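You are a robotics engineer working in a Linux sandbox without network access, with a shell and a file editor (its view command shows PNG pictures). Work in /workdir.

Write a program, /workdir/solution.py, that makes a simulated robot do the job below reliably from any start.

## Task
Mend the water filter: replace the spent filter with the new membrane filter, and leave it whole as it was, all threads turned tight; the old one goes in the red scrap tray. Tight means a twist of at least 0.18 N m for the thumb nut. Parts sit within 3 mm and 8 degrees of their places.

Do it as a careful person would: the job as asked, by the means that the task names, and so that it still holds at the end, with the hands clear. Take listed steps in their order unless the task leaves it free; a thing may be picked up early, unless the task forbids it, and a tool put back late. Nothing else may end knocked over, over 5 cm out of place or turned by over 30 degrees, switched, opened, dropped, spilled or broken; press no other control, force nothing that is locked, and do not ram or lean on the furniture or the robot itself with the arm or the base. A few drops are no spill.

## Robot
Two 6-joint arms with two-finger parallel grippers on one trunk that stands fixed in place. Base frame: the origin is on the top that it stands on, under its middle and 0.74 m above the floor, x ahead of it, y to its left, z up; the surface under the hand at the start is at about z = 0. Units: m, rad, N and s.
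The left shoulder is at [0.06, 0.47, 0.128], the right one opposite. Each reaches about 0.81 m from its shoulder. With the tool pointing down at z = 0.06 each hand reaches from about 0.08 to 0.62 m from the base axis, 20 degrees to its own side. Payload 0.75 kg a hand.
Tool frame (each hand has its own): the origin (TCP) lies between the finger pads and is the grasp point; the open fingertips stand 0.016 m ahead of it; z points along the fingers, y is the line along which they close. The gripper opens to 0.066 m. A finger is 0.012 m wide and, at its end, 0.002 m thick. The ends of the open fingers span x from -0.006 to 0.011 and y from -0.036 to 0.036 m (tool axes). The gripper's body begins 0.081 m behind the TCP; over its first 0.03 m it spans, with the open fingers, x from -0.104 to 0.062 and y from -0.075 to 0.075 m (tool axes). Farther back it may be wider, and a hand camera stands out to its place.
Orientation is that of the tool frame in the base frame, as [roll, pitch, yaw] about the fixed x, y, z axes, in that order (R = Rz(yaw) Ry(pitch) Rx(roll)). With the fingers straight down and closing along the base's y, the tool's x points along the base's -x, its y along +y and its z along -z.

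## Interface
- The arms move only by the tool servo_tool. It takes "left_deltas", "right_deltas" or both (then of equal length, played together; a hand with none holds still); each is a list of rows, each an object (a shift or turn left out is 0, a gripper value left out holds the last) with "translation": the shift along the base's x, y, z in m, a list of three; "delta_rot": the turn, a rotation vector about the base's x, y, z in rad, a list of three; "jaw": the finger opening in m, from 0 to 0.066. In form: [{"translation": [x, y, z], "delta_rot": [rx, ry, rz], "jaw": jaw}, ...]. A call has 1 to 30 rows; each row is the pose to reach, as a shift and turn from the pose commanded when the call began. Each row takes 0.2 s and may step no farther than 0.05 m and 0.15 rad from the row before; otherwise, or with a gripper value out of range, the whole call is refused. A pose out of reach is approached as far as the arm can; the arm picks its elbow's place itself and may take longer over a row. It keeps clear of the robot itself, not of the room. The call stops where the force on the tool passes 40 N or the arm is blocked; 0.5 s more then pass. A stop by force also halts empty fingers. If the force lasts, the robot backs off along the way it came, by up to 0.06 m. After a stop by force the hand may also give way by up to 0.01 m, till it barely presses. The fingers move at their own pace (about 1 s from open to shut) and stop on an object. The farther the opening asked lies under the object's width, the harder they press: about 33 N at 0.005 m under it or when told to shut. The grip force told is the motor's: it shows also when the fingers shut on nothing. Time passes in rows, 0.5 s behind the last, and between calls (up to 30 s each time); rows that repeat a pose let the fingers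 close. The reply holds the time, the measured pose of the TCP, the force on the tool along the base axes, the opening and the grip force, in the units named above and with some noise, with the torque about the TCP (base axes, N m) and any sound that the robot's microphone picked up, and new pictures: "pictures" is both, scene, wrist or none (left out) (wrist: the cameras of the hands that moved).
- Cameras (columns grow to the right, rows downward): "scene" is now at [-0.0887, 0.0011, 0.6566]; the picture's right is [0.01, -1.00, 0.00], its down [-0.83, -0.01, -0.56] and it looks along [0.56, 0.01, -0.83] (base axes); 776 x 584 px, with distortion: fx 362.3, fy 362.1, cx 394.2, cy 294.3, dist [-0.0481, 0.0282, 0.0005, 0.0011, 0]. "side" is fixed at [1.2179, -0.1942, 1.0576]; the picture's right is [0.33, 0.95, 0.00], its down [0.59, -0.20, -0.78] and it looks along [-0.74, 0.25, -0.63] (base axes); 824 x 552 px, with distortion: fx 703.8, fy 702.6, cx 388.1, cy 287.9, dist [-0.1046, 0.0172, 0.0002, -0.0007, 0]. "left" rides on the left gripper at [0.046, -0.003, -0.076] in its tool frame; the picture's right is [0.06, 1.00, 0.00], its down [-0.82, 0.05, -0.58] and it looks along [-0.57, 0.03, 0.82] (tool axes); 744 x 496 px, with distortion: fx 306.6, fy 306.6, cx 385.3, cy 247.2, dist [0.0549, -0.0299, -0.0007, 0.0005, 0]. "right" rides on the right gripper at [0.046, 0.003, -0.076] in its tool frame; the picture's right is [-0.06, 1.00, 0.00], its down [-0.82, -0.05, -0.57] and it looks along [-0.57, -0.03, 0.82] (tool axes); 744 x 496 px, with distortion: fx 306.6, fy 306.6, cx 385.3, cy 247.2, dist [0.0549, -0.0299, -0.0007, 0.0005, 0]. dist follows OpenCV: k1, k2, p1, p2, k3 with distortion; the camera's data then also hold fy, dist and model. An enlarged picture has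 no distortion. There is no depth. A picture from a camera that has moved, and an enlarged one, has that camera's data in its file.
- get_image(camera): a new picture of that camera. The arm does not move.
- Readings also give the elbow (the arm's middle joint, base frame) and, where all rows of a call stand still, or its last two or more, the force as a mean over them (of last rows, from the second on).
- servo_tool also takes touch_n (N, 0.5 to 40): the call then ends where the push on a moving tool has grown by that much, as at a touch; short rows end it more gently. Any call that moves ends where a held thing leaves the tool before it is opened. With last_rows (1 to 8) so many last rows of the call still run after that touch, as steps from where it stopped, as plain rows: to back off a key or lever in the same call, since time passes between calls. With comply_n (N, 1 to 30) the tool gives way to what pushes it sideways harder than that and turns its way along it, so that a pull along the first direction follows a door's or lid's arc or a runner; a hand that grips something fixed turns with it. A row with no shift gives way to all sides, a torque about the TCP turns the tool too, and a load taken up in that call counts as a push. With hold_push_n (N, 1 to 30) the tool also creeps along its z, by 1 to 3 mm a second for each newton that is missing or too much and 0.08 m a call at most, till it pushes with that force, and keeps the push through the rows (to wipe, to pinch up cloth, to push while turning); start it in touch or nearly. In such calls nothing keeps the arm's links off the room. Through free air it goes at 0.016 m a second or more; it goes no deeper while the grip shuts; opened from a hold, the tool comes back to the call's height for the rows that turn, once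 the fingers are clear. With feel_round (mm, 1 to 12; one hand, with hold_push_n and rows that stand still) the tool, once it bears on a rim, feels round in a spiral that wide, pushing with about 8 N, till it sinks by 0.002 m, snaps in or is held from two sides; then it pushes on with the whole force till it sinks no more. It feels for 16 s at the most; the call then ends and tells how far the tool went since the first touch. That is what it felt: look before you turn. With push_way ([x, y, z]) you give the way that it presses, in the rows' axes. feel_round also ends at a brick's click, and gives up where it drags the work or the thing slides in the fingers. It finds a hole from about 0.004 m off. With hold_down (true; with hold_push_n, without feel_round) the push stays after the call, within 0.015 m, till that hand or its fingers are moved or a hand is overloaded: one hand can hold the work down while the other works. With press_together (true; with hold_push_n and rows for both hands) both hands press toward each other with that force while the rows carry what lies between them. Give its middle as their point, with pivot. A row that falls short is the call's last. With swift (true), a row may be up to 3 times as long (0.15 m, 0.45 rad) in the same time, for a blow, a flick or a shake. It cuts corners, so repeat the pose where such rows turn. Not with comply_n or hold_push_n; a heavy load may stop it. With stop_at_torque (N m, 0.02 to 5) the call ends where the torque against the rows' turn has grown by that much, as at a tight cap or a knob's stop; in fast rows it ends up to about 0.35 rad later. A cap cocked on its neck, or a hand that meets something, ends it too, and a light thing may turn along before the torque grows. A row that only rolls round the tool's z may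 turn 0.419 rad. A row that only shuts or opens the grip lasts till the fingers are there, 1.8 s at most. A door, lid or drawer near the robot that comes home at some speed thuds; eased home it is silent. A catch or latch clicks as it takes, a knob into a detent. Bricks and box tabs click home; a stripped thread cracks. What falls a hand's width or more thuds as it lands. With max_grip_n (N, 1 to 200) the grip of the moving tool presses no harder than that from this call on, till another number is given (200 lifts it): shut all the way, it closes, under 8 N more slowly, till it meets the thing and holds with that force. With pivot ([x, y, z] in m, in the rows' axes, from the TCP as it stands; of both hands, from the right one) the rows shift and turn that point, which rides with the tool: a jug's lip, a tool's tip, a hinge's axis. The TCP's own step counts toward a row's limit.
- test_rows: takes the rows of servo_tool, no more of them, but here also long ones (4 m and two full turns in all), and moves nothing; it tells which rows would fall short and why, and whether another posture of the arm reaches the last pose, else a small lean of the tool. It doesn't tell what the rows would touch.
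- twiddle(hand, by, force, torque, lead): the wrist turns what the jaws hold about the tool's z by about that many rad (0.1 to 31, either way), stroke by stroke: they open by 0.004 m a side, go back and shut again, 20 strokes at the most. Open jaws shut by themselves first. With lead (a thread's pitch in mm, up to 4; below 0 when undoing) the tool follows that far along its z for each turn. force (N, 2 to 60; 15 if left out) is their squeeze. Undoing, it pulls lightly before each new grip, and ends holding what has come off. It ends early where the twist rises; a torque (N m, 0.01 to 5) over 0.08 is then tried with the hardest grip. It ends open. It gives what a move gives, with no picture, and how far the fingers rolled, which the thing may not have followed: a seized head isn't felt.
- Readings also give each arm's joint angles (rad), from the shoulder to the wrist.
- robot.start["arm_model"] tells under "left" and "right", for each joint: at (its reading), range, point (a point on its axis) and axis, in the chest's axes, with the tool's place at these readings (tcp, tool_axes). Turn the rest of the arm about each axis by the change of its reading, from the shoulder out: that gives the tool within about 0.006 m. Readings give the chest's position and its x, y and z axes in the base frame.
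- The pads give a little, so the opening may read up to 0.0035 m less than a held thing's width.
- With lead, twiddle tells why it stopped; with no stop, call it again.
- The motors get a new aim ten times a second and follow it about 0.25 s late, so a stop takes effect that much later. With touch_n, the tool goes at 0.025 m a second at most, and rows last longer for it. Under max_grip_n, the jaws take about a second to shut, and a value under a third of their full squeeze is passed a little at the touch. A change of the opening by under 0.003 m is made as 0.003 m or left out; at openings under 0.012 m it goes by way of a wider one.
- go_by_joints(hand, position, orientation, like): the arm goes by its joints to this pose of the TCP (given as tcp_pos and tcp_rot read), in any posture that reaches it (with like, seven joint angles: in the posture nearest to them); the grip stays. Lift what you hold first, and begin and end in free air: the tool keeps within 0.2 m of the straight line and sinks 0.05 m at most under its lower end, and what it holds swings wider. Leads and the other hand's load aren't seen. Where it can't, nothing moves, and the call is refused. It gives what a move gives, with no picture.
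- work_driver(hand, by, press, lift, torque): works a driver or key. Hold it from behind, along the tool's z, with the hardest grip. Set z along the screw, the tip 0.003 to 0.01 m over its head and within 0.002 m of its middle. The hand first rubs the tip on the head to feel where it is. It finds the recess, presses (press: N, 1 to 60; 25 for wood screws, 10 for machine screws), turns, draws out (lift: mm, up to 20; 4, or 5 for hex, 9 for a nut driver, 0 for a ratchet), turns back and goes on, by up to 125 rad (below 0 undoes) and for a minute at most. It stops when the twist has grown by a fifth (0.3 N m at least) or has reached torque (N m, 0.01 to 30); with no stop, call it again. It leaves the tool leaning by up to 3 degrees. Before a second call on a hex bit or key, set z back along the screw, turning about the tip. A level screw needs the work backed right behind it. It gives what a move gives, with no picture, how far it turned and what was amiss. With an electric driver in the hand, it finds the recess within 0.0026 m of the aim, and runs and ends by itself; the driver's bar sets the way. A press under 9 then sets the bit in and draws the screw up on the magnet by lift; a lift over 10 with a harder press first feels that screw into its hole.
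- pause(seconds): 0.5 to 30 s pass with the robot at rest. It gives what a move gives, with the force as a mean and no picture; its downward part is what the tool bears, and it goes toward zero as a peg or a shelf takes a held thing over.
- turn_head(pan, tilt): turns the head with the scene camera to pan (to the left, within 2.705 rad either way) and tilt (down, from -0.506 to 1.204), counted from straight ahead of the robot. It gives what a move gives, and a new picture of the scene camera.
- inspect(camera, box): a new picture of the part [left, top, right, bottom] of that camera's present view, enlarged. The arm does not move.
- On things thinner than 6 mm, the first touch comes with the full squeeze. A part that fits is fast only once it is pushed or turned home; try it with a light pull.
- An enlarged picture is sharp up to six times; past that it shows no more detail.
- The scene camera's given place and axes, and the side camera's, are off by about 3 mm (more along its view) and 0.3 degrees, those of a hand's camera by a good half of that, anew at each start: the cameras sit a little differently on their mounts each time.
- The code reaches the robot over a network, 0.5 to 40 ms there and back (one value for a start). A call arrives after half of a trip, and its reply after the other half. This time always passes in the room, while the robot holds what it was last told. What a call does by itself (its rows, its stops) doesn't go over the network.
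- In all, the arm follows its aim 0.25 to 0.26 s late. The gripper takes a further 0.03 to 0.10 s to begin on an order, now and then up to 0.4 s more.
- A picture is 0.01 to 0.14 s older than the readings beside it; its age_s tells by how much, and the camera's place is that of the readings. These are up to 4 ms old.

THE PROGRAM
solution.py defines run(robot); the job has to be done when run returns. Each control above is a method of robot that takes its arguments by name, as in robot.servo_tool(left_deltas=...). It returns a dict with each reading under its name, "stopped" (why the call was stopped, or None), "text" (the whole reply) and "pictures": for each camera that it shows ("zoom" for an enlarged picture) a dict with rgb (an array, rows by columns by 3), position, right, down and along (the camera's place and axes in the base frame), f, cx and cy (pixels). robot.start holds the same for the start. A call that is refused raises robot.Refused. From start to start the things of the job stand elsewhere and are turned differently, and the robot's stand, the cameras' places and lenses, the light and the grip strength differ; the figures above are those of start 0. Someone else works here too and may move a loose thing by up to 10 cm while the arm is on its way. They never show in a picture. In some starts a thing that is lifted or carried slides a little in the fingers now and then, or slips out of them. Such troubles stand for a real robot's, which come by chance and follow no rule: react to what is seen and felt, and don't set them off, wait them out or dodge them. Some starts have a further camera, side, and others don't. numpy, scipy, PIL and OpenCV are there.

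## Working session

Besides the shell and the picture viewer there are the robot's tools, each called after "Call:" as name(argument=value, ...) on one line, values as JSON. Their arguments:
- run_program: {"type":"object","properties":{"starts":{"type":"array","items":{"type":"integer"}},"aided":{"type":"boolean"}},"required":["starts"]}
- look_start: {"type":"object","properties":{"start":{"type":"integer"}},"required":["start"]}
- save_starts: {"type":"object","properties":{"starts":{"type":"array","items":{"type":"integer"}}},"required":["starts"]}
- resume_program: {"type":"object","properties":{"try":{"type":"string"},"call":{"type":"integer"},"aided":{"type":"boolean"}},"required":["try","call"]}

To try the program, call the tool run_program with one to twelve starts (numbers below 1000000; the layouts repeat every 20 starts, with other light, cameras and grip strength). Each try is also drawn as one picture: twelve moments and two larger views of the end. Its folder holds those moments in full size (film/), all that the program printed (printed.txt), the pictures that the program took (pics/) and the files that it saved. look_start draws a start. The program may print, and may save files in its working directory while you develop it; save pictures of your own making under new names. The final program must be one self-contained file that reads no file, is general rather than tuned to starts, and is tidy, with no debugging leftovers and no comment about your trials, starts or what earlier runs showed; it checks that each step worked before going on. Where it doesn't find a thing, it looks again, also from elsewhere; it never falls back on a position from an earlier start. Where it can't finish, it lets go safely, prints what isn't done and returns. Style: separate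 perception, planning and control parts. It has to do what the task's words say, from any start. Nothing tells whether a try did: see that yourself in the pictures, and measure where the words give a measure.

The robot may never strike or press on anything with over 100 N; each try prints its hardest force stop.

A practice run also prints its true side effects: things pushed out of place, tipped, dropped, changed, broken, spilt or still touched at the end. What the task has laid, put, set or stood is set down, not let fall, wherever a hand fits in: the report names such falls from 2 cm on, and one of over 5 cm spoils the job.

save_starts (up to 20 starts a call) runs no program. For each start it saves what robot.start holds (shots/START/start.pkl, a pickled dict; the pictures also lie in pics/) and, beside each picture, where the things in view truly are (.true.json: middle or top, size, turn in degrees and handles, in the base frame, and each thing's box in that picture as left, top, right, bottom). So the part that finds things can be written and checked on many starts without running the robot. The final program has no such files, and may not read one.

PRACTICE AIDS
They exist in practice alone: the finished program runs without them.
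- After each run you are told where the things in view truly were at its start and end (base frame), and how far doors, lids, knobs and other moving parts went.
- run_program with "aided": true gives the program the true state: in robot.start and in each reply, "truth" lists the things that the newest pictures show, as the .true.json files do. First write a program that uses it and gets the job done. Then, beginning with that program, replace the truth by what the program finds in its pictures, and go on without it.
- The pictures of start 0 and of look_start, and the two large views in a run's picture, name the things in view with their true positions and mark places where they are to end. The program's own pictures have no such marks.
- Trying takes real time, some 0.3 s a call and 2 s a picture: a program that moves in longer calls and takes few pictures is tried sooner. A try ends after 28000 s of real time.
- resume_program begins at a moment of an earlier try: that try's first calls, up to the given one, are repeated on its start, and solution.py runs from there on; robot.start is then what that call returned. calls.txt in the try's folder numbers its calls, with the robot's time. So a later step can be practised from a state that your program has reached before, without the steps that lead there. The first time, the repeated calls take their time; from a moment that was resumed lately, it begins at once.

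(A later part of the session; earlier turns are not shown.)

```bash
cd /workdir && tail -n 12 src/b_kit.py; sed -n 1,48p src/c_vision.py; cat src/d_scene.py
```

```text
def finger_bulk(opening):
    """The room that the fingers need."""
    corners = np.vstack([BLADE, grid([-0.030, 0.024], [0, 0.042], [-0.081]), grid([-0.003, 0.010], [0.003], [0.016])])
    return on_both_fingers(corners, opening, "hidden")


def gripper_solids():
    """The gripper's body and its camera, in the tool's frame."""
    return [block(0.166, 0.150, -0.20, -0.081, "hidden", (-0.021, 0), False),
            block(0.055, 0.050, -0.10, -0.064, "hidden", (0.055, 0), False)]


# ======================================================================================
# Perception: pictures, and fitting the solids' outlines to them
# ======================================================================================

class View:
    """A picture with its lens. Points and rays are in the camera's frame."""

    def __init__(self, picture):
        self.rgb = np.ascontiguousarray(picture["rgb"]).astype(np.float32)
        self.size = np.array(self.rgb.shape[1::-1])
        self.focal = np.array([picture["f"], picture.get("fy") or picture["f"]], float)
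        self.centre = np.array([picture["cx"], picture["cy"]], float) - 0.5
        self.bend = np.array(picture["dist"], float) if picture.get("dist") is not None else np.zeros(5)
        axes = np.array([picture["right"], picture["down"], picture["along"]], float).T
        self.told = pose(picture["position"], Rotation.from_matrix(axes).as_matrix())
        self.place = self.told.copy()

    def distorted(self, flat):
        k1, k2, p1, p2, k3 = self.bend
        x, y = flat[..., 0], flat[..., 1]
        r2 = np.minimum(x * x + y * y, 2.6)
        radial = 1 + r2 * (k1 + r2 * (k2 + r2 * k3))
        return np.stack([x * radial + 2 * p1 * x * y + p2 * (r2 + 2 * x * x),
                         y * radial + p1 * (r2 + 2 * y * y) + 2 * p2 * x * y], axis=-1)

    def project(self, points):
        flat = points[..., :2] / np.maximum(points[..., 2:], 1e-4)
        return self.distorted(flat) * self.focal + self.centre

    def rays(self, pixels):
        bent = (np.asarray(pixels, float) - self.centre) / self.focal
        flat = bent
        for _ in range(6 if self.bend.any() else 0):
            flat = flat + bent - self.distorted(flat)
        return unit(np.concatenate([flat, np.ones_like(flat[..., :1])], axis=-1))

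    def pixels_of(self, world_points):
        return self.project(apply(inverse(self.place), world_points))

    def contains(self, pixels, margin=3):
        return np.all((pixels > margin) & (pixels < self.size - 1 - margin), axis=-1)

    def colours(self, pixels):
        count = pixels.size // 2
        sheet = np.resize(np.asarray(pixels, np.float32), (count // 512 + 1, 512, 2))
        found = cv2.remap(self.rgb, sheet, None, cv2.INTER_LINEAR, borderMode=cv2.BORDER_REPLICATE)
        return found.reshape(-1, 3)[:count].reshape(pixels.shape[:-1] + (3,))
# ======================================================================================
# Perception: the scene, with where each thing is believed to be
# ======================================================================================

FITTED, LOOSE, HELD, LOST = "fitted", "loose", "held", "lost"
STANDING = np.eye(4)
SIDES = {"left": 1, "right": -1}

# Where a part is pinched, above its underside, and how wide it is there; how much deeper the middle
# of the pads goes; and whether it is a level pipe there, which can also be taken from the side
Grasp = collections.namedtuple("Grasp", "height width depth pipe", defaults=(0.0, False))
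# The height at which a part begins to enter its seat, how far to the side it may then be,
# and how far from its middle its two openings are
Entry = collections.namedtuple("Entry", "height play span")


class Part(Body):
    """A thing that can move. 'seat' is its place in the rack's frame. 'rests' are the ways it
    can lie on a flat top, each with the turn after which it looks the same (0: any turn).
    'lay_by' is the spot, in the rack's frame, near which it is best put aside."""

    def __init__(self, name, solids, material, rests, seat=None, grasp=None, entry=None, lay_by=None):
        super().__init__(name, solids)
        self.material, self.rests, self.seat = material, rests, seat
        self.grasp, self.entry, self.lay_by = grasp, entry, lay_by
        self.state = LOST if seat is None else FITTED
        self.points = self.skin()
        low, high = self.points.min(0), self.points.max(0)
        self.middle, self.size = (low + high) / 2, float(np.median(high - low))
        self.round = rests[0][1] == 0

    @property
    def centre(self):
        return apply(self.place, self.middle)

    @property
    def tilt(self):
        return angle_between(self.place[:3, 2], EZ)

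    @property
    def stands(self):
        return self.tilt < 20 * DEG

    def level(self, way):
        """The height of the opening that is the last to get anywhere on the way up (1) or down (-1)."""
        return self.place[2, 3] - way * abs(self.place[2, 1]) * self.entry.span

    def stand_in(self, place):
        """A twin of the part at a place where it is going to be."""
        twin = copy.copy(self)
        twin.place = place
        return twin

    def core(self):
        """Some points just under the surface where that has the part's own colour, and its normals there."""
        points = np.vstack([solid.skin() for solid in self.solids if solid.material == self.material])
        low, high = self.solids[0].label or (np.inf, np.inf)
        points = points[(points[:, 2] < low) | (points[:, 2] > high)]
        points = points[np.random.default_rng(0).permutation(len(points))[:100]]
        body = Body(self.name, self.solids)
        normals = unit(np.array([body.distance(points + MM * axis) - body.distance(points - MM * axis)
                                 for axis in np.eye(3)]).T)
        return points - 2 * MM * normals, normals


def on_its_side(axis, height):
    return pose((0, 0, height), turn(axis * np.pi / 2))


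def new_filter(name, colour, seat=None, lay_by=(-0.08, 0.17, 0)):
    rests = [(STANDING, 0), (on_its_side(EY, FILTER_RADIUS), 2 * np.pi)]
    return Part(name, filter_solids(colour), colour, rests, seat, Grasp(0.138, 2 * NIPPLE_RADIUS),
                Entry(BASE_TOP, 2 * MM, 0), lay_by)


def level_freedom(members, position, shift, spin=0.0):
    return Freedom(members, pose(position), [shift, shift, 0, 0, 0, spin])


def camera_freedom(view):
    """A fixed camera may be a little off its told place."""
    spread, error = np.repeat([3 * MM, 0.3 * DEG], 3), inverse(view.told) @ view.place
    freedom = Freedom([view], view.place, spread)
    freedom.moved = np.r_[error[:3, 3], turn_vector(error[:3, :3])] / spread
    return freedom


class Scene:
    def __init__(self):
        self.board = Body("board", board_solids())
        self.rack = Body("rack", rack_solids())
        self.tray = Part("scrap tray", tray_solids(), "red", [(STANDING, np.pi)])
        self.fresh = new_filter("new filter", FRESH, lay_by=(-0.065, -0.30, 0))
        self.bar = Part("clamp bar", bar_solids(), "steel", [(STANDING, np.pi)], pose((0, 0, BAR_Z)),
                        Grasp(0.0085, BAR_SIZE[0]), Entry(STUD_TOP, 1.2 * MM, STUD_Y), (-0.12, -0.035, 0))
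        self.studs, self.nuts, self.links = {}, {}, {}
        for side, sign in SIDES.items():
            self.studs[side] = Part(f"{side} stud", stud_solids(), "screw", [(STANDING, 0)],
                                    pose((0, sign * STUD_Y, BAR_Z)))
            self.nuts[side] = Part(f"{side} thumb nut", nut_solids(), "black",
                                   [(STANDING, 0), (on_its_side(EY, NUT_RADIUS), np.pi)],
                                   pose((0, sign * STUD_Y, NUT_Z)), Grasp(0.0115, 2 * NUT_RADIUS),
                                   Entry(STUD_TOP, 1.0 * MM, 0), (0.03, sign * 0.41, 0))
            self.links[side] = Part(f"{side} pipe link", link_solids(), "white",
                                    [(STANDING, np.pi), (on_its_side(EY, 0.0125), 2 * np.pi)],
                                    pose((0, sign * PITCH, LINK_Z)), Grasp(PIPE_Z, 2 * PIPE_RADIUS, 0.0076, True),
                                    Entry(FOOT_Z + FILTER_HEIGHT, 1.3 * MM, PITCH / 2), (-0.13, sign * 0.23 - 0.035, 0))
        self.filters = [new_filter("spent filter" if colour == SPENT else f"{colour} filter", colour, np.eye(4))
                        for colour in FITTED_COLOURS]
        self.spent = self.filters[FITTED_COLOURS.index(SPENT)]
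        self.parts = [self.tray, self.fresh, self.bar, *self.filters,
                      *self.studs.values(), *self.nuts.values(), *self.links.values()]
        self.stock(FITTED_COLOURS)
        for part in self.assembly()[1:]:
            part.place = self.seat_of(part)
        self.rack_doubt = 3 * MM
        self.label_votes = np.zeros(180)
        self.arms = []

    def stock(self, colours):
        """Gives the filters their slots, from left to right."""
        self.filters.sort(key=lambda part: colours.index(part.material))
        for part, y in zip(self.filters, SLOT_YS):
            part.seat = pose((0, y, FOOT_Z))
            part.place = self.seat_of(part)
        self.fresh.seat = self.spent.seat

    def put_rack(self, place):
        step = place @ inverse(self.rack.place)
        for body in self.assembly():
            body.place = tidied(step @ body.place)

    def seat_of(self, part):
        return self.rack.place @ part.seat

    def assembly(self):
        return [self.rack] + [part for part in self.parts if part.state == FITTED]

    def bodies(self, without=()):
        things = [self.board, self.rack] + [part for part in self.parts if part.state != LOST]
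        return [thing for thing in things if thing not in without]

    def screens(self, without=None):
        """The robot's hands and the foot of its mast, which hide what is behind them."""
        return [Body("mast", mast_foot_solids())] + [Body("hand", gripper_solids() + finger_solids(arm.width), arm.pose)
                                                     for arm in self.arms if arm is not without]

    def loose(self):
        return [part for part in self.parts if part.state == LOOSE]

    def ring(self):
        return Body("ring", self.board.solids[-1:], self.board.place)

    def in_slots(self):
        """The filters that are in the rack, from left to right."""
        return [self.fresh if part is self.spent and self.fresh.state == FITTED else part for part in self.filters]

    def mat_margin(self, points):
        """How far points lie inside the mat's edge."""
        return np.min(MAT_SIZE / 2 - np.abs(apply(inverse(self.board.place), points)[..., :2]), axis=-1)

    def rack_freedom(self, doubt):
        return level_freedom(self.assembly(), self.rack.place[:3, 3], doubt, doubt / STUD_Y)

    def engaged(self, part):
        """Whether a part is on or in its seat, with all its openings."""
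        return norm((part.place - self.seat_of(part))[:2, 3]) < 5 * MM and part.level(-1) < part.entry.height - 2 * MM

    def has_room(self, part):
        """Whether a loose part is clear of the other things; the board's ring and the tray are hollow."""
        others = self.bodies([part, self.board, self.tray] + [self.spent] * (part is self.tray))
        return all(body.distance(apply(part.place, part.points)).min() > -4 * MM for body in others)

    def in_tray(self, part):
        return bool(np.all(np.abs(apply(inverse(self.tray.place), part.centre)[:2]) < np.array(TRAY_SIZE[:2]) / 2))

    def mat_in(self, view):
        """Rough places of the board's blue mat in a picture of the whole table; either end of it may be hidden."""
        cells = grid(np.arange(0.0, 0.8, 0.004), np.arange(-0.7, 0.7, 0.004), [MAT_TOP]).reshape(350, 200, 3)
        pixels = view.pixels_of(cells)
        blue = (likeness(colour_features(view.colours(pixels)), MATERIAL["mat"]) > 0.1) & view.contains(pixels)
        blue = cv2.morphologyEx(blue.astype(np.uint8), cv2.MORPH_OPEN, np.ones((4, 4)))
        count, labels, sizes, _ = cv2.connectedComponentsWithStats(cv2.dilate(blue, np.ones((5, 5))))
        if count < 2:
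            return []
        patch = cells[(labels == 1 + np.argmax(sizes[1:, -1])) & (blue > 0)]
        (x, y), sides, angle = cv2.minAreaRect(patch[:, :2].astype(np.float32))
        middle = upright((x, y, 0), wrapped(4 * angle * DEG) / 4)
        return [middle @ pose(EY * end * (MAT_SIZE[1] - max(sides)) / 2) for end in (0, 1, -1)]

    def find_board(self, view):
        """Puts the board where it fits a picture of the whole table best: near its last place, or on the blue."""
        trials = []
        for self.board.place in [self.board.place] + self.mat_in(view):
            view.place = view.told
            freedoms = [camera_freedom(view), level_freedom([self.board], self.board.place[:3, 3], 0.02, 0.05)]
            count = agreement(fit([(view, [self.board])], freedoms, (24, 12, 6)), [self.board])[1]
            trials.append((count, Layout([view, self.board])))
        max(trials, key=lambda trial: trial[0])[1].restore()

    def survey(self, view):
        """Finds the board and the rack in a picture of the whole table, and tells whether it did."""
        before = Layout([self.board] + self.assembly())
        self.find_board(view)
        board, eye = self.board.place, view.place
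        for spot in sorted(grid(*[np.arange(-3, 4) * 0.04] * 2, [0]), key=norm):
            self.board.place, view.place = board, eye
            self.put_rack(board @ pose(spot))
            for doubt, reaches in ((0.03, (24, 12, 6)), (0.005, (6, 3))):
                freedoms = [camera_freedom(view), level_freedom([self.board], board[:3, 3], 0.005, 0.02)]
                outlines = fit([(view, self.bodies())], freedoms + [self.rack_freedom(doubt)], reaches)
                if self.spent.state == FITTED:
                    self.stock(self.colours_in_rack(view))
            if agreement(outlines, [self.board])[0] > 0.35 and agreement(outlines, self.assembly())[0] > 0.5:
                self.rack_doubt = 3 * MM
                return True
        before.restore()
        return False

    def register(self, view):
        """Corrects the place of a fixed camera by what it shows, and gives the outlines in it."""
        return fit([(view, self.bodies())], [camera_freedom(view)], (12, 6, 3))

    def colours_in_rack(self, view):
        angle, z = grid(np.arange(24) * np.pi / 12, [0.024, 0.030, 0.106, 0.112]).T
        ring = np.c_[FILTER_RADIUS * np.cos(angle), FILTER_RADIUS * np.sin(angle), z]
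        suits = []
        for part in self.filters:
            features, shown = shown_colours(view, self.bodies(), apply(part.place, ring))
            suits.append([likeness(features[shown], MATERIAL[colour]).sum() for colour in FITTED_COLOURS])
        return [FITTED_COLOURS[index] for index in linear_sum_assignment(suits, maximize=True)[1]]

    def candidates(self, evidence, part, around, reach, count):
        """Resting places of a part, within reach of a point, at which its colour shows; best first."""
        step = max(min(part.size / 5, 0.012), reach / 45)
        span = np.arange(-reach, reach + step, step)
        spots = grid(around[0] + span, around[1] + span, [0.0])
        spots = spots[apply(inverse(self.board.place), spots)[:, 0] < MAT_SIZE[0] / 2 + 0.03]
        spots[:, 2] = MAT_TOP * (self.mat_margin(spots) > 0)
        found = []
        points, normals = part.core()
        for rest, period in part.rests:
            for yaw in np.arange(-period / 2, period / 2 + 0.01, 15 * DEG):
                place = upright((0, 0, 0), yaw) @ rest
                place = shifted(place, -apply(place, part.middle) * (1, 1, 0))
                score = evidence.score(spots[:, None] + apply(place, points), normals @ place[:3, :3].T, part.size)
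                for _ in range(3):
                    best = np.argmax(score)
                    found.append((score[best], shifted(place, spots[best]), spots[best], id(rest)))
                    score[norm(spots - spots[best]) < part.size] = -1
        chosen = []
        for trial in sorted(found, key=lambda trial: -trial[0]):
            if trial[0] > 0.04 and all(norm(trial[2] - c[2]) > part.size or trial[3] != c[3] for c in chosen):
                chosen.append(trial)
        return [trial[1] for trial in chosen[:count]]

    def find(self, view, part):
        """Searches a picture for a part: in its seat, near its last place and all over the table.
        Tells whether it is there."""
        bodies = self.bodies([part]) + self.screens() + [part]
        evidence = Evidence(view, bodies[:-1], part.material)
        trials = [(place, LOOSE) for around, reach in ((part.centre, 0.15), (self.board.place[:3, 3], 0.45))
                  for place in self.candidates(evidence, part, around, reach, 4)]
        if part.seat is not None and not any(other.seat is part.seat for other in self.assembly()[1:]):
            trials.append((self.seat_of(part), FITTED))
        best = (0.0, part.place, part.state)
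        for part.place, state in trials:
            scale = view.focal[0] / norm(part.centre - view.place[:3, 3])
            for doubt in (0.012, 0.006):
                freedom = level_freedom([part], part.centre, doubt, 12 * doubt)
                if state == FITTED:
                    freedom = Freedom([part], part.place, [0.5 * MM, 0.5 * MM, doubt / 2, 0, 0, 0])
                sweep(view, bodies, freedom, min(2.5 * doubt * scale, 50), [part])
            share, count = agreement(fit([(view, bodies)], [freedom], (6, 3), [part]), [part])
            framed = view.contains(view.pixels_of(apply(part.place, part.points))).mean() > 0.8
            if share > 0.62 and count >= 12 and framed and (state == FITTED or self.has_room(part)):
                best = max(best, (share * count ** 0.3, part.place, state), key=lambda trial: trial[0])
        score, part.place, part.state = best
        return score > 0

    def read_label(self, view):
        """Adds what a picture shows of the new filter's label, and turns the filter's frame so that
        the label faces its -x. Tells how uncertain that turn still is."""
        angles = np.arange(180) * 2 * DEG
        z, angle = grid(np.linspace(*LABEL_HEIGHTS, 9)[1:-1], angles).T
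        out = np.c_[np.cos(angle), np.sin(angle), 0 * z]
        points = apply(self.fresh.place, out * FILTER_RADIUS + np.outer(z, EZ))
        features, shown = shown_colours(view, self.bodies() + self.screens(), points)
        eye = apply(inverse(self.fresh.place), view.place[:3, 3]) * (1, 1, 0)
        facing = np.clip(np.sum(unit(eye - out * FILTER_RADIUS) * out, axis=1) - 0.3, 0, 0.5)
        yellow = np.clip((features[:, 0] - features[:, 1] - 0.25) / 0.3, 0, 1)
        sharpness = view.focal[0] / norm(self.fresh.centre - view.place[:3, 3]) / 500
        self.label_votes += np.mean(((1 - 2 * yellow) * facing * shown).reshape(180, -1), axis=1) * sharpness
        label = np.where(np.abs(wrapped(angles - np.pi)) < LABEL_HALF_ANGLE, 1.0, -1.0)
        scores = np.array([np.roll(label, shift) @ self.label_votes for shift in range(180)])
        best = int(np.argmax(scores))
        self.fresh.place = self.fresh.place @ upright((0, 0, 0), angles[best])
        self.label_votes = np.roll(self.label_votes, -best)
        return float(np.abs(wrapped(angles[scores > scores[best] - 0.6] - angles[best])).max())


Fit = collections.namedtuple("Fit", "count share rack_share outlines layout cover surprising")


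class Sighting:
    """The search for where a hand was when it took a picture. 'riders' move with it, the fingers first;
    'doubt' is the covariance of its expected pose; free() gives the freedoms of parts that may be a little off."""

    def __init__(self, scene, view, bodies, riders, doubt, free):
        self.scene, self.view, self.bodies, self.free = scene, view, bodies, free
        self.fingers, self.riders = riders[0], [view] + riders
        self.fixed = [body for body in bodies if body not in riders]
        self.spread = 1.5 * np.linalg.cholesky(doubt)
        self.expected = Layout([view] + bodies)
        self.best = None

    def move_hand(self, step):
        for rider in self.riders:
            rider.place = tidied(step @ rider.place)

    def refine(self, spread, rack_doubt, surprising=False):
        """Fits everything from where it now is, and keeps the result if it is clearly the best so far."""
        scene, hand = self.scene, Freedom(self.riders, pose(self.fingers.place[:3, 3]), spread)
        reaches = (24, 12, 6, 3) if norm(hand.spread[:3]).max() > 2 * MM else (12, 6, 3)
        outlines = fit([(self.view, self.bodies)], [hand, scene.rack_freedom(rack_doubt), *self.free()], reaches)
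        share, count = agreement(outlines, self.fixed)
        if self.best is None or count > 1.05 * self.best.count + 10:
            rack_hits = on_edges(outlines, scene.assembly())
            self.best = Fit(count, share, rack_hits.mean() if len(rack_hits) > 40 else 1.0, outlines,
                            Layout([self.view] + self.bodies), hand.cover, surprising)

    def near_expected(self, widening):
        self.expected.restore()
        spin = widening * norm(self.spread[3:]).max()
        if spin > 0.8 * DEG:
            self.move_hand(coarse_turn(self.view, self.bodies, 2.5 * spin) @ inverse(self.view.place))
        self.refine(widening * self.spread, widening * self.scene.rack_doubt, widening > 1)

    def guesses(self):
        """Tries one guess after the other. The rack's long edges tell little about a shift along it."""
        yield self.near_expected(1)
        self.best.layout.restore()
        sweep(self.view, self.bodies, self.scene.rack_freedom(2.5 * MM), 20, self.scene.assembly())
        yield self.refine(self.spread, 0.5 * MM)
        yield self.near_expected(3)
        self.best.layout.restore()
        tool = self.fingers.place
        for distance in np.array([6, -6, 12, -12, 18, -18]) * MM:
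            self.expected.restore()
            self.move_hand(shifted(tool, self.scene.rack.place[:3, 1] * distance) @ inverse(self.fingers.place))
            yield self.refine(np.repeat([4 * MM, 1 * DEG], 3), self.scene.rack_doubt, surprising=True)

    def search(self):
        """Puts all things where the picture shows them and gives that fit; None if it is not as expected."""
        for _ in self.guesses():
            if self.best.share > 0.5 and self.best.rack_share > 0.7:
                break
        believed = self.best.share > 0.5 and self.best.count > 50
        (self.best.layout if believed else self.expected).restore()
        return self.best if believed else None
```

```bash
cd /workdir && cat src/f_plan.py; cat src/z_dev.py src/x_exp.py src/i_run.py
```

```text
# ======================================================================================
# Planning: grips, free ways, and places to put parts down
# ======================================================================================

PAD, FINGERTIPS = np.array([0.0025, 0.0, 0.009]), np.array([0.0037, 0.0, 0.0163])
FINGER_ROOM = 0.016
HOVER = 0.045
TRAVEL_SPEED, TRAVEL_ROOM = 0.13, 0.015


def keep_outs(scene):
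    """The robot's own mast and shoulders, and the leaflet that leans back beyond the board."""
    robot = mast_foot_solids() + [Round([(0.04, 0), (0.04, 0.8)], "hidden", pose((0.015, 0, 0)), False)]
    robot += [Round([(0.10, 0), (0.10, 0.2)], "hidden", pose((0.06, 0.47 * sign, 0)), False) for sign in (-1, 1)]
    beyond = Hull([(MAT_SIZE[0] / 2 + x, y, z) for x, z in ((0.005, 0), (0.165, 0.28), (0.6, 0.28), (0.6, 0))
                   for y in (-0.8, 0.8)], "hidden", False)
    return [Body("robot", robot), Body("beyond the board", [beyond], scene.board.place)]


def ground_of(scene):
    """The table, with the board on it."""
    return Body("ground", [block(3, 3, -0.1, 0, "hidden", traced=False), *scene.board.solids], scene.board.place)


def across(first, second, height):
    """The upright frame midway between two points, with its y along the line to the first."""
    middle, line = (first + second) / 2, first - second
    return upright((*middle[:2], height), np.arctan2(-line[0], line[1]))


def lift_of(part):
    """How far a part is lifted to be clear of its seat."""
    return max(HOVER, part.entry.height - part.seat[2, 3] + 0.025)


def drawn_back(tool, distance):
    """The tool, shifted upwards in the plane of its fingers."""
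    closing = tool[:3, 1]
    return shifted(tool, distance * unit(EZ - closing * closing[2]))


class Groping:
    """Where to feel next for a seat that is not quite where it is seen; each miss rules some places out.
    A place is a shift along x and y, and the shift that a turn gives to the part's openings."""

    def __init__(self, entry):
        self.entry = entry
        spread = np.outer(np.linspace(0.3, 1.5, 400), [1, 1, 0.6 * (entry.span > 0)]) * MM
        self.places = np.random.default_rng(0).normal(size=spread.shape) * spread
        self.odds = np.ones(len(spread))
        self.scale = np.array([1, 1, entry.span])

    def enters(self, tried):
        x, y, spin = np.moveaxis(np.abs(tried[..., None, :] - self.places), -1, 0)
        return 1 / (1 + (np.hypot(x + spin, y) / self.entry.play) ** 4)

    def next_step(self):
        x, y, spin = self.places[np.argmax(self.enters(self.places) @ self.odds)]
        return np.array([x, y, 0, 0, 0, spin / (self.entry.span or 1)])

    def missed(self, step):
        self.odds *= 1 - 0.8 * self.enters(step[[0, 1, 5]] * self.scale)


class Planner:
    def __init__(self, scene, arm):
        self.scene, self.arm = scene, arm
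        self.rack_points = scene.rack.skin()
        self.gripper = Body("gripper", gripper_solids())
        self.gripper_points = self.gripper.skin(0.02)

    def load(self, opening, part=None, hold=None):
        """What moves with the tool, as bodies in the tool's frame."""
        bodies = [Body("hand", gripper_solids() + finger_bulk(opening))]
        return bodies + ([Body(part.name, part.solids, hold)] if part else [])

    def clearance(self, tools, load, without=(), ground=True, also=()):
        """The least distance from the load to anything else, for each pose of the tool."""
        things = [part for part in self.scene.parts if part.state in (FITTED, LOOSE) and part not in without]
        things += also
        points = np.vstack([apply(self.scene.rack.place, self.rack_points)]
                           + [apply(part.place, part.points) for part in things]
                           + [apply(arm.pose, self.gripper_points) for arm in self.scene.arms if arm is not self.arm])
        corners = np.vstack([apply(body.place, body.skin(0.04)) for body in load])
        walls = keep_outs(self.scene) + [ground_of(self.scene)] * ground
        least = []
        for tool in tools:
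            near = apply(inverse(tool), points[norm(points - tool[:3, 3]) < 0.25])
            least.append(min([body.distance(near).min(initial=1.0) for body in load]
                             + [wall.distance(apply(tool, corners)).min() for wall in walls]))
        return np.array(least)

    def reaches(self, tool, lift=0.0, bend=FAIR_BEND):
        return all(self.arm.chain.posture(raised(tool, height), bend=bend) is not None for height in {lift, 0.0})

    def inwards(self, tool):
        return unit((self.arm.chain.points[BASE] - tool[:3, 3]) * (1, 1, 0))

    def outward_heading(self, point):
        """The heading at which the wrist need not roll."""
        return float(np.arctan2(*(point - self.arm.chain.points[BASE])[1::-1]))

    def within_reach(self, tool):
        """The pose, drawn towards the shoulder as far as is needed to reach it."""
        nearer = (shifted(tool, self.inwards(tool) * distance) for distance in np.arange(0, 0.12, 0.015))
        return next(filter(self.reaches, nearer), tool)

    def way_out(self, loaded):
        """A pose above the present one, or None. Where the reach ends the hand leans; a loaded one only a little."""
        tool = self.arm.pose
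        axis = np.cross(EZ, self.inwards(tool))
        if loaded:
            options = [(raised(tool, HOVER * share), lean)
                       for share, lean in ((1, 0), (1, 4), (0.6, 0), (1, 8), (0.3, 0))]
        else:
            options = [(drawn_back(tool, HOVER), lean) for lean in range(0, 30, 4)]
        goals = (nudged(goal, np.r_[0, 0, 0, axis * lean * DEG]) for goal, lean in options)
        return next(filter(self.reaches, goals), None)

    def grip(self, part, places, heading, awkward=False):
        """The tool's pose in the part's frame that serves at all these places, or None. It leans as little
        as it can, and at the last place its camera looks as nearly along the heading as it can."""
        ways = np.arange(0, 360, 15) if part.round else (90, 270)
        leans = np.arange(-60, 65, 5) if awkward else np.arange(-35, 40, 5)
        sways = np.arange(-60, 70, 10) if awkward and part.grasp.pipe else [0]
        options = []
        for way, lean, sway in grid(ways, leans, sways) * DEG:
            rotation = turn(EY * sway) @ pointing_down(way) @ turn(-EY * lean)
            grip = pose(EZ * part.grasp.height, rotation) @ pose(EZ * (-2 * MM if sway else part.grasp.depth) - PAD)
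            askew = abs(np.arcsin((places[0] @ grip)[2, 1]))
            astray = abs(wrapped(heading_of(places[-1] @ grip) - heading))
            cost = abs(lean) + 0.05 * (lean < 0) + 2 * askew + 0.2 * astray
            options += [(cost, EASY_BEND, grip), (cost + 0.2, FAIR_BEND, grip)]
        load = self.load(part.grasp.width + FINGER_ROOM)
        for _, bend, grip in sorted(options, key=lambda option: option[0]):
            tools = [place @ grip for place in places]
            if all(self.reaches(tool, lift_of(part), bend) for tool in tools) and self.roomy(tools, load, part):
                return grip
        return None

    def roomy(self, tools, load, part):
        """Whether the gripper's body has room at these poses and above them, and the fingers just above them."""
        corners = np.vstack([solid.corners for solid in load[0].solids])
        return (ground_of(self.scene).distance(np.vstack([apply(tool, corners) for tool in tools])).min() > -3 * MM
                and self.clearance(tools + [drawn_back(tool, HOVER) for tool in tools], [self.gripper]).min() > 0.008
                and self.clearance([drawn_back(tool, 0.008) for tool in tools], load, [part], False).min() > 0.002)

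    def slides(self, bar):
        """The shifts, shortest first, that take the bar over the top it lies on to where it can be gripped."""
        scene = self.scene
        things = scene.bodies([bar]) + keep_outs(scene)
        outline = apply(raised(bar.place, MM), bar.points[::8])
        gaps = lambda shift: np.array([thing.distance(outline + shift).min() for thing in things])
        least = np.minimum(gaps(0) - 0.5 * MM, 3 * MM)
        tool = bar.place @ pose(EZ * bar.grasp.height, pointing_down(np.pi / 2)) @ pose(-PAD)
        shifts = grid(np.arange(-14, 15) * 0.005, np.arange(-6, 7) * 0.03, [0])
        for shift in sorted(shifts, key=lambda shift: norm(shift * (1, 0.5, 0))):
            if ((scene.mat_margin(bar.centre + shift) > 0.015) == (bar.place[2, 3] > MAT_TOP / 2)
                    and self.clearance([shifted(tool, shift)], [self.gripper], [bar])[0] > 0.016
                    and all(np.all(gaps(shift * share) > least) for share in (0.25, 0.5, 0.75, 1))):
                yield shift

    def hook(self, bar, shift):
        """The tool's pose in the bar's frame, with the shut fingertips at a hole, that serves for this shift."""
        around = np.arange(0, 360, 45) * DEG
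        options = grid(SLOT_YS, around, around, np.arange(0, 40, 5) * DEG)
        for y, heading, way, lean in sorted(options, key=lambda option: option[3] + 3 * abs(option[0])):
            rotation = turn(lean * turn(EZ * way)[:, 0]) @ pointing_down(heading)
            hook = pose((0, y, BAR_SIZE[2]), rotation) @ pose(-FINGERTIPS)
            tools = [bar.place @ hook, shifted(bar.place @ hook, shift)]
            if all(self.reaches(tool, HOVER) for tool in tools) and self.roomy(tools, self.load(0), bar):
                return hook
        return None

    def route(self, goal, load):
        """Joint angles that take the load to the goal: straight, over the top, or in front of the rack."""
        start = self.arm.pose
        room = min(TRAVEL_ROOM, 0.75 * self.clearance([start, goal], load).min())
        if room < -1 * MM:
            raise Trouble(f"the {self.arm.side} hand is not free to travel")
        options = [[goal]]
        for rise in (-1.0, 0.0, 0.03, 0.06, 0.10, 0.15, 0.20):
            height = max(start[2, 3], goal[2, 3]) + rise
            high = [self.within_reach(raised(tool, max(height - tool[2, 3], 0))) for tool in (start, goal)]
            options += [[high[0], goal], [high[1], goal], high + [goal]]
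            for lane in self.scene.rack.place[0, 3] - np.array([0.072, 0.10, 0.13]):
                ahead = [shifted(tool, EX * min(lane - tool[0, 3], 0)) for tool in high]
                options += [[high[0], *ahead, high[1], goal], [high[0], ahead[0], high[1], goal],
                            [high[0], ahead[1], high[1], goal]]
        known = {}
        length = lambda stops: sum(0.03 * (step > MM) + step for step in
                                   norm(np.diff([tool[:3, 3] for tool in [start] + stops], axis=0)))
        for stops in sorted(options, key=length):
            path = [(start, self.arm.joints)]
            for stop in stops:
                if stop is not goal and norm(difference(stop, path[-1][0])) < MM:
                    continue
                key = (path[-1][0].round(5).tobytes(), stop.round(5).tobytes())
                if key not in known:
                    line = self.arm.path_to(stop, TRAVEL_SPEED, path[-1])
                    clear = line and self.clearance([tool for tool, _ in line], load).min() >= room
                    known[key] = line if clear else None
                if known[key] is None:
                    break
                path += known[key] + known[key][-1:] * (stop is not goal)
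            else:
                return [joints for _, joints in path[1:]]
        raise Trouble(f"the {self.arm.side} hand has no free way to {goal[:3, 3].round(3)}")

    def viewpoint(self, point, headings, load):
        """A free pose of the tool from which its camera looks down at a point, along one of these headings."""
        for height, back in ((0.06, 0.04), (0.06, 0.01), (0.12, 0.04), (0.20, 0.06)):
            for heading in headings:
                tool = pose(point + EZ * height, pointing_down(heading)) @ pose(EX * back)
                if self.reaches(tool) and self.clearance([tool], load)[0] > TRAVEL_ROOM:
                    return tool
        raise Trouble(f"the {self.arm.side} hand has no view of {point.round(3)}")

    def parking(self, part, grip, taken=()):
        """A free place for a part where this grip can set it down; 'taken' are things yet to be put down."""
        scene = self.scene
        liked = apply(scene.rack.place, part.lay_by)
        others = [scene.rack, scene.ring(), *taken, *scene.loose(), *keep_outs(scene)]
        outline = part.points[::max(len(part.points) // 60, 1)]
        options = []
        for x, y, spin in grid(np.arange(-0.24, 0.06, 0.01), np.arange(-0.45, 0.46, 0.01),
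                               [0] if part is scene.bar else [0, -np.pi / 2, np.pi / 2, np.pi]):
            place = scene.board.place @ upright((x, y, 0), spin - heading_of(grip) * part.round)
            margins = scene.mat_margin(apply(place, outline))
            if margins.min() > 0.006 or margins.max() < -0.025:
                place[2, 3] = MAT_TOP * (margins.min() > 0)
                hard_to_see = margins.min() < 0 and part.material != "black"
                options.append((norm(place[:2, 3] - liked[:2]) + 0.01 * abs(spin) + 0.12 * hard_to_see, place))
        load = self.load(part.grasp.width + FINGER_ROOM)
        for _, place in sorted(options, key=lambda option: option[0]):
            points, tool = apply(place, outline), place @ grip
            if (all(thing.distance(points).min() > 0.018 for thing in others)
                    and self.reaches(tool, 2 * HOVER, EASY_BEND)
                    and self.clearance([tool, drawn_back(tool, HOVER)], load, ground=False, also=taken).min() > 0.014):
                return place
        raise Trouble(f"there is no room to put the {part.name} down")


import pickle, time, os, glob, traceback
def fmt(v,k=1e3): return '['+' '.join('%.1f'%(x*k) for x in np.ravel(v))+']'
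def fpose(e): return fmt(e[:3])+fmt(e[3:],1/DEG)
class Rec:
    def __init__(s, robot):
        s._r=robot; s.start=robot.start; s.Refused=robot.Refused; s.n=0; s.tag=''; s.t0=time.time(); s.clock=robot.start['clock']; s.truth=None
        s._keep('start',{},robot.start)
    def _keep(s,name,kw,r):
        q={k:v for k,v in r.items() if k!='pictures'}
        q['pictures']={c:{k:(v if k!='rgb' else cv2.imencode('.png',v)[1]) for k,v in p.items()} for c,p in (r.get('pictures') or {}).items()}
        with open('log.pkl','ab') as f: pickle.dump((s.n,s.tag,name,kw,q),f)
        s.last=r; s.clock=r.get('clock',s.clock)
        if r.get('pictures'): s.truth=r.get('truth')
    def __getattr__(s,name):
        def call(**kw):
            r=getattr(s._r,name)(**kw); s.n+=1
            s._keep(name,kw,r)
            if r.get('stopped') or r.get('heard'): T('     !!',name,r.get('stopped'),r.get('heard'))
            return r
        return call
REC=None; JOB=None
def T(*a):
    with open('trace.txt','a') as f: print('#%d t%.0f'%(REC.n,REC.clock),*a,file=f)
import builtins
def print(*a,**k):
    builtins.print(*a,**k)
    if not k and REC: T('PRINT',*a)
def state(job):
    S=job.scene
    d=dict(colours=[p.material for p in S.filters],board=S.board.place,rack=S.rack.place,parts={p.name:(p.place,p.state) for p in S.parts},
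           scene={k:v for k,v in vars(S).items() if isinstance(v,(float,int,np.ndarray))},room=[b.place for b in job.bar_room],
           job={k:v for k,v in vars(job).items() if isinstance(v,(float,int,np.ndarray,set))})
    for side,h in job.hands.items():
        plain=lambda o:{k:v for k,v in vars(o).items() if isinstance(v,(float,bool,str,np.ndarray))}
        d[side]=dict(hand=plain(h),held=h.held and h.held.name,arm=plain(h.arm),chain=plain(h.arm.chain),lag=plain(h.arm.lag))
    return d
def restore(job,d):
    S=job.scene; S.stock(d['colours']); S.board.place=d['board']; S.rack.place=d['rack']; vars(S).update(d['scene']); vars(job).update(d.get('job',{}))
    for p in S.parts: p.place,p.state=d['parts'][p.name]
    job.bar_room=[S.bar.stand_in(p) for p in d['room']]
    for side,h in job.hands.items():
        e=d[side]; h.hold=None; vars(h).update(e['hand']); h.held=([p for p in S.parts if p.name==e['held']]+[None])[0]
        vars(h.arm).update(e['arm']); vars(h.arm.chain).update(e['chain']); vars(h.arm.lag).update(e['lag'])
TRUE={'spent filter':'spent filter','new filter':'new membrane filter','clamp bar':'clamp bar','scrap tray':'red scrap tray','white filter':'sediment filter','blue filter':'carbon filter','green filter':'polishing filter'}
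def vs_truth(part):
    name=TRUE.get(part.name) or part.name.split(' ',1)[1]
    tr=[t for t in REC.truth or [] if t['name']==name]; rk=[t for t in REC.truth or [] if t['name']=='blue kit board']
    if not tr or not rk: return part.name+':-'
    c=part.centre-np.r_[JOB.scene.board.place[:2,3]-rk[0]['centre'][:2],0]
    t=min(tr,key=lambda t:norm(np.array(t['centre'])-c))
    return '%s err%s z%.1f tilt %.1f/%s'%(part.name,fmt(c-t['centre']),part.place[2,3]*1e3,part.tilt/DEG,t['tilt'])+('' if part.round and 'filter' not in name else ' yaw %.1f/%.0f'%(yaw_of(part.place)/DEG,t['yaw']+90))
def hook(cls,name,after):
    f=getattr(cls,name)
    def g(s,*a,**k):
        arm=s.arm if hasattr(s,'arm') else s
        pre=arm.pose if hasattr(arm,'pose') else None
        if name=='locate':
            with open('looks.pkl','ab') as fh: pickle.dump((REC.n,s.side,[p.name for p in (a[1] if len(a)>1 else ())],state(JOB)),fh)
        r=f(s,*a,**k); after(s,a,k,r,pre); return r
    setattr(cls,name,g)
def a_locate(h,a,k,r,pre):
    S=h.scene; parts=list(a[1] if len(a)>1 else ())+[h.held]*(h.held is not None)
    T(h.side[0],'look',r,'%.2f/%d'%agreement(h.outlines,[b for b in S.bodies() if b is not h.held]),'corr',fpose(difference(h.arm.pose,pre)),'|',*['%s %.2f/%d;'%(vs_truth(p),*agreement(h.outlines,[p])) for p in parts],
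      *(['hold',fpose(difference(h.hold,h.hold0))] if h.held and getattr(h,'hold0',None) is not None else []))
def rel(arm): return fmt(arm.pose[:3,3]-JOB.scene.rack.place[:3,3])
def install():
    hook(Hand,'locate',a_locate)
    hook(Arm,'move',lambda s,a,k,r,p:T(s.side[0],'move',rel(s),'miss',fpose(difference(a[0],s.pose))))
    hook(Arm,'settle',lambda s,a,k,r,p:T(s.side[0],'settle',fpose(difference(a[0]@pose(a[1]),p@pose(a[1]))),'->',fpose(difference(a[0]@pose(a[1]),s.pose@pose(a[1])))))
    hook(Arm,'push',lambda s,a,k,r,p:T(s.side[0],'push',a[0][2],'moved',fpose(difference(s.pose,p)),rel(s),'F',REC.last.get(s.side+'_force'),'w',s.width))
    hook(Arm,'grip',lambda s,a,k,r,p:T(s.side[0],'grip',a,'moved',fpose(difference(s.pose,p)),'w',s.width))
    hook(Arm,'wind',lambda s,a,k,r,p:T(s.side[0],'wind %.2f'%a[0],'lag %.1f'%((a[0]-s.winding)*1e3),'Tz',s.torque[2],'twist %.3f'%s.twist(),'moved',fmt((s.pose-p)[:3,3]),rel(s),'w',s.width))
    hook(Groping,'missed',lambda s,a,k,r,p:T('   MISSED',fpose(a[0])))
    hook(Scene,'find',lambda s,a,k,r,p:T('   find',r,a[1].state,vs_truth(a[1])))
    hook(Scene,'read_label',lambda s,a,k,r,p:T('   label +-%.0f'%(r/DEG),vs_truth(s.fresh)))
    hook(Job,'recover',lambda s,a,k,r,p:T('   recovered'))
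    hook(Hand,'go',lambda s,a,k,r,p:T(s.side[0],'go',rel(s.arm),'miss',fpose(difference(a[0],s.arm.pose)),'q',s.arm.joints.round(2),'lean %.0f'%(angle_between(-s.arm.pose[:3,2],EZ)/DEG)))
    hook(Hand,'close_on',lambda s,a,k,r,p:setattr(s,'hold0',s.hold))
def dev_run(robot,until=99):
    global REC,JOB
    REC=Rec(robot); install(); first=0
    number=int(os.getcwd().split('start')[-1].split('_')[0]); os.makedirs('/workdir/ck',exist_ok=True)
    if robot.start['clock']>0.5:
        cks=[pickle.load(open(f,'rb')) for f in glob.glob(f'/workdir/ck/{number}_*.ck')]
        key=lambda c:abs(c['clock']-robot.start['clock'])+1e3*norm(np.array(c['at'])-np.r_[robot.start['left_tcp_pos'],robot.start['right_tcp_pos']])
        ck=min(cks,key=key); print('resume',ck['step'],ck['n'],key(ck))
        REC.start=pickle.load(open(f'/workdir/ck/{number}.start','rb')); JOB=Job(REC); restore(JOB,ck['state']); first=ck['step']; REC.n=ck['n']
    else:
        pickle.dump(dict(robot.start),open(f'/workdir/ck/{number}.start','wb')); JOB=Job(REC)
    for k,(text,step,args) in list(enumerate(JOB.steps()))[first:until]:
        T('=====',k,text)
        try: ok=JOB.perform(text,step,args)
        except Exception as e:
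            T(traceback.format_exc()); print('CRASH',k,text,repr(e)); break
        if not ok: print('FAILED',k,text); JOB.give_up(); break
        if k in (15,): REC.get_image(camera='scene')
        r=REC.pause(seconds=0.5)
        pickle.dump(dict(step=k+1,n=REC.n,clock=r['clock'],at=np.r_[r['left_tcp_pos'],r['right_tcp_pos']],state=state(JOB)),open(f'/workdir/ck/{number}_{os.path.basename(os.getcwd())[:3]}_{k+1}.ck','wb'))
        T('checkpoint',k+1)
    print('calls',REC.n,'clock',REC.clock,'real %.0f'%(time.time()-REC.t0))
_dev_run=dev_run
def dev_run(robot,until=99):
    global REC,JOB
    number=int(os.getcwd().split('start')[-1].split('_')[0])
    if number!=56: return _dev_run(robot,until)
    REC=Rec(robot); install(); now=REC.start
    REC.start=pickle.load(open(f'/workdir/ck/{number}.start','rb')); JOB=job=Job(REC); S=job.scene
    restore(job,pickle.load(open('/workdir/ck/56_012_8.ck','rb'))['state'])
    for h in job.hands.values(): h.arm.read(now); h.arm.anchor()
    S.bar.state=LOST; job.recover(False)
    ok=job.perform('bar',job.fit_bar,()); print('RESULT',ok); job.clear_hands()


def run(robot):
    job = Job(robot)
    steps = job.steps()
    for number, step in enumerate(steps):
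        if not job.perform(*step):
            job.give_up()
            print("Not done: " + "; ".join(text for text, _, _ in steps[number:]) + ".")
            return
    print("The water filter is mended.")
```

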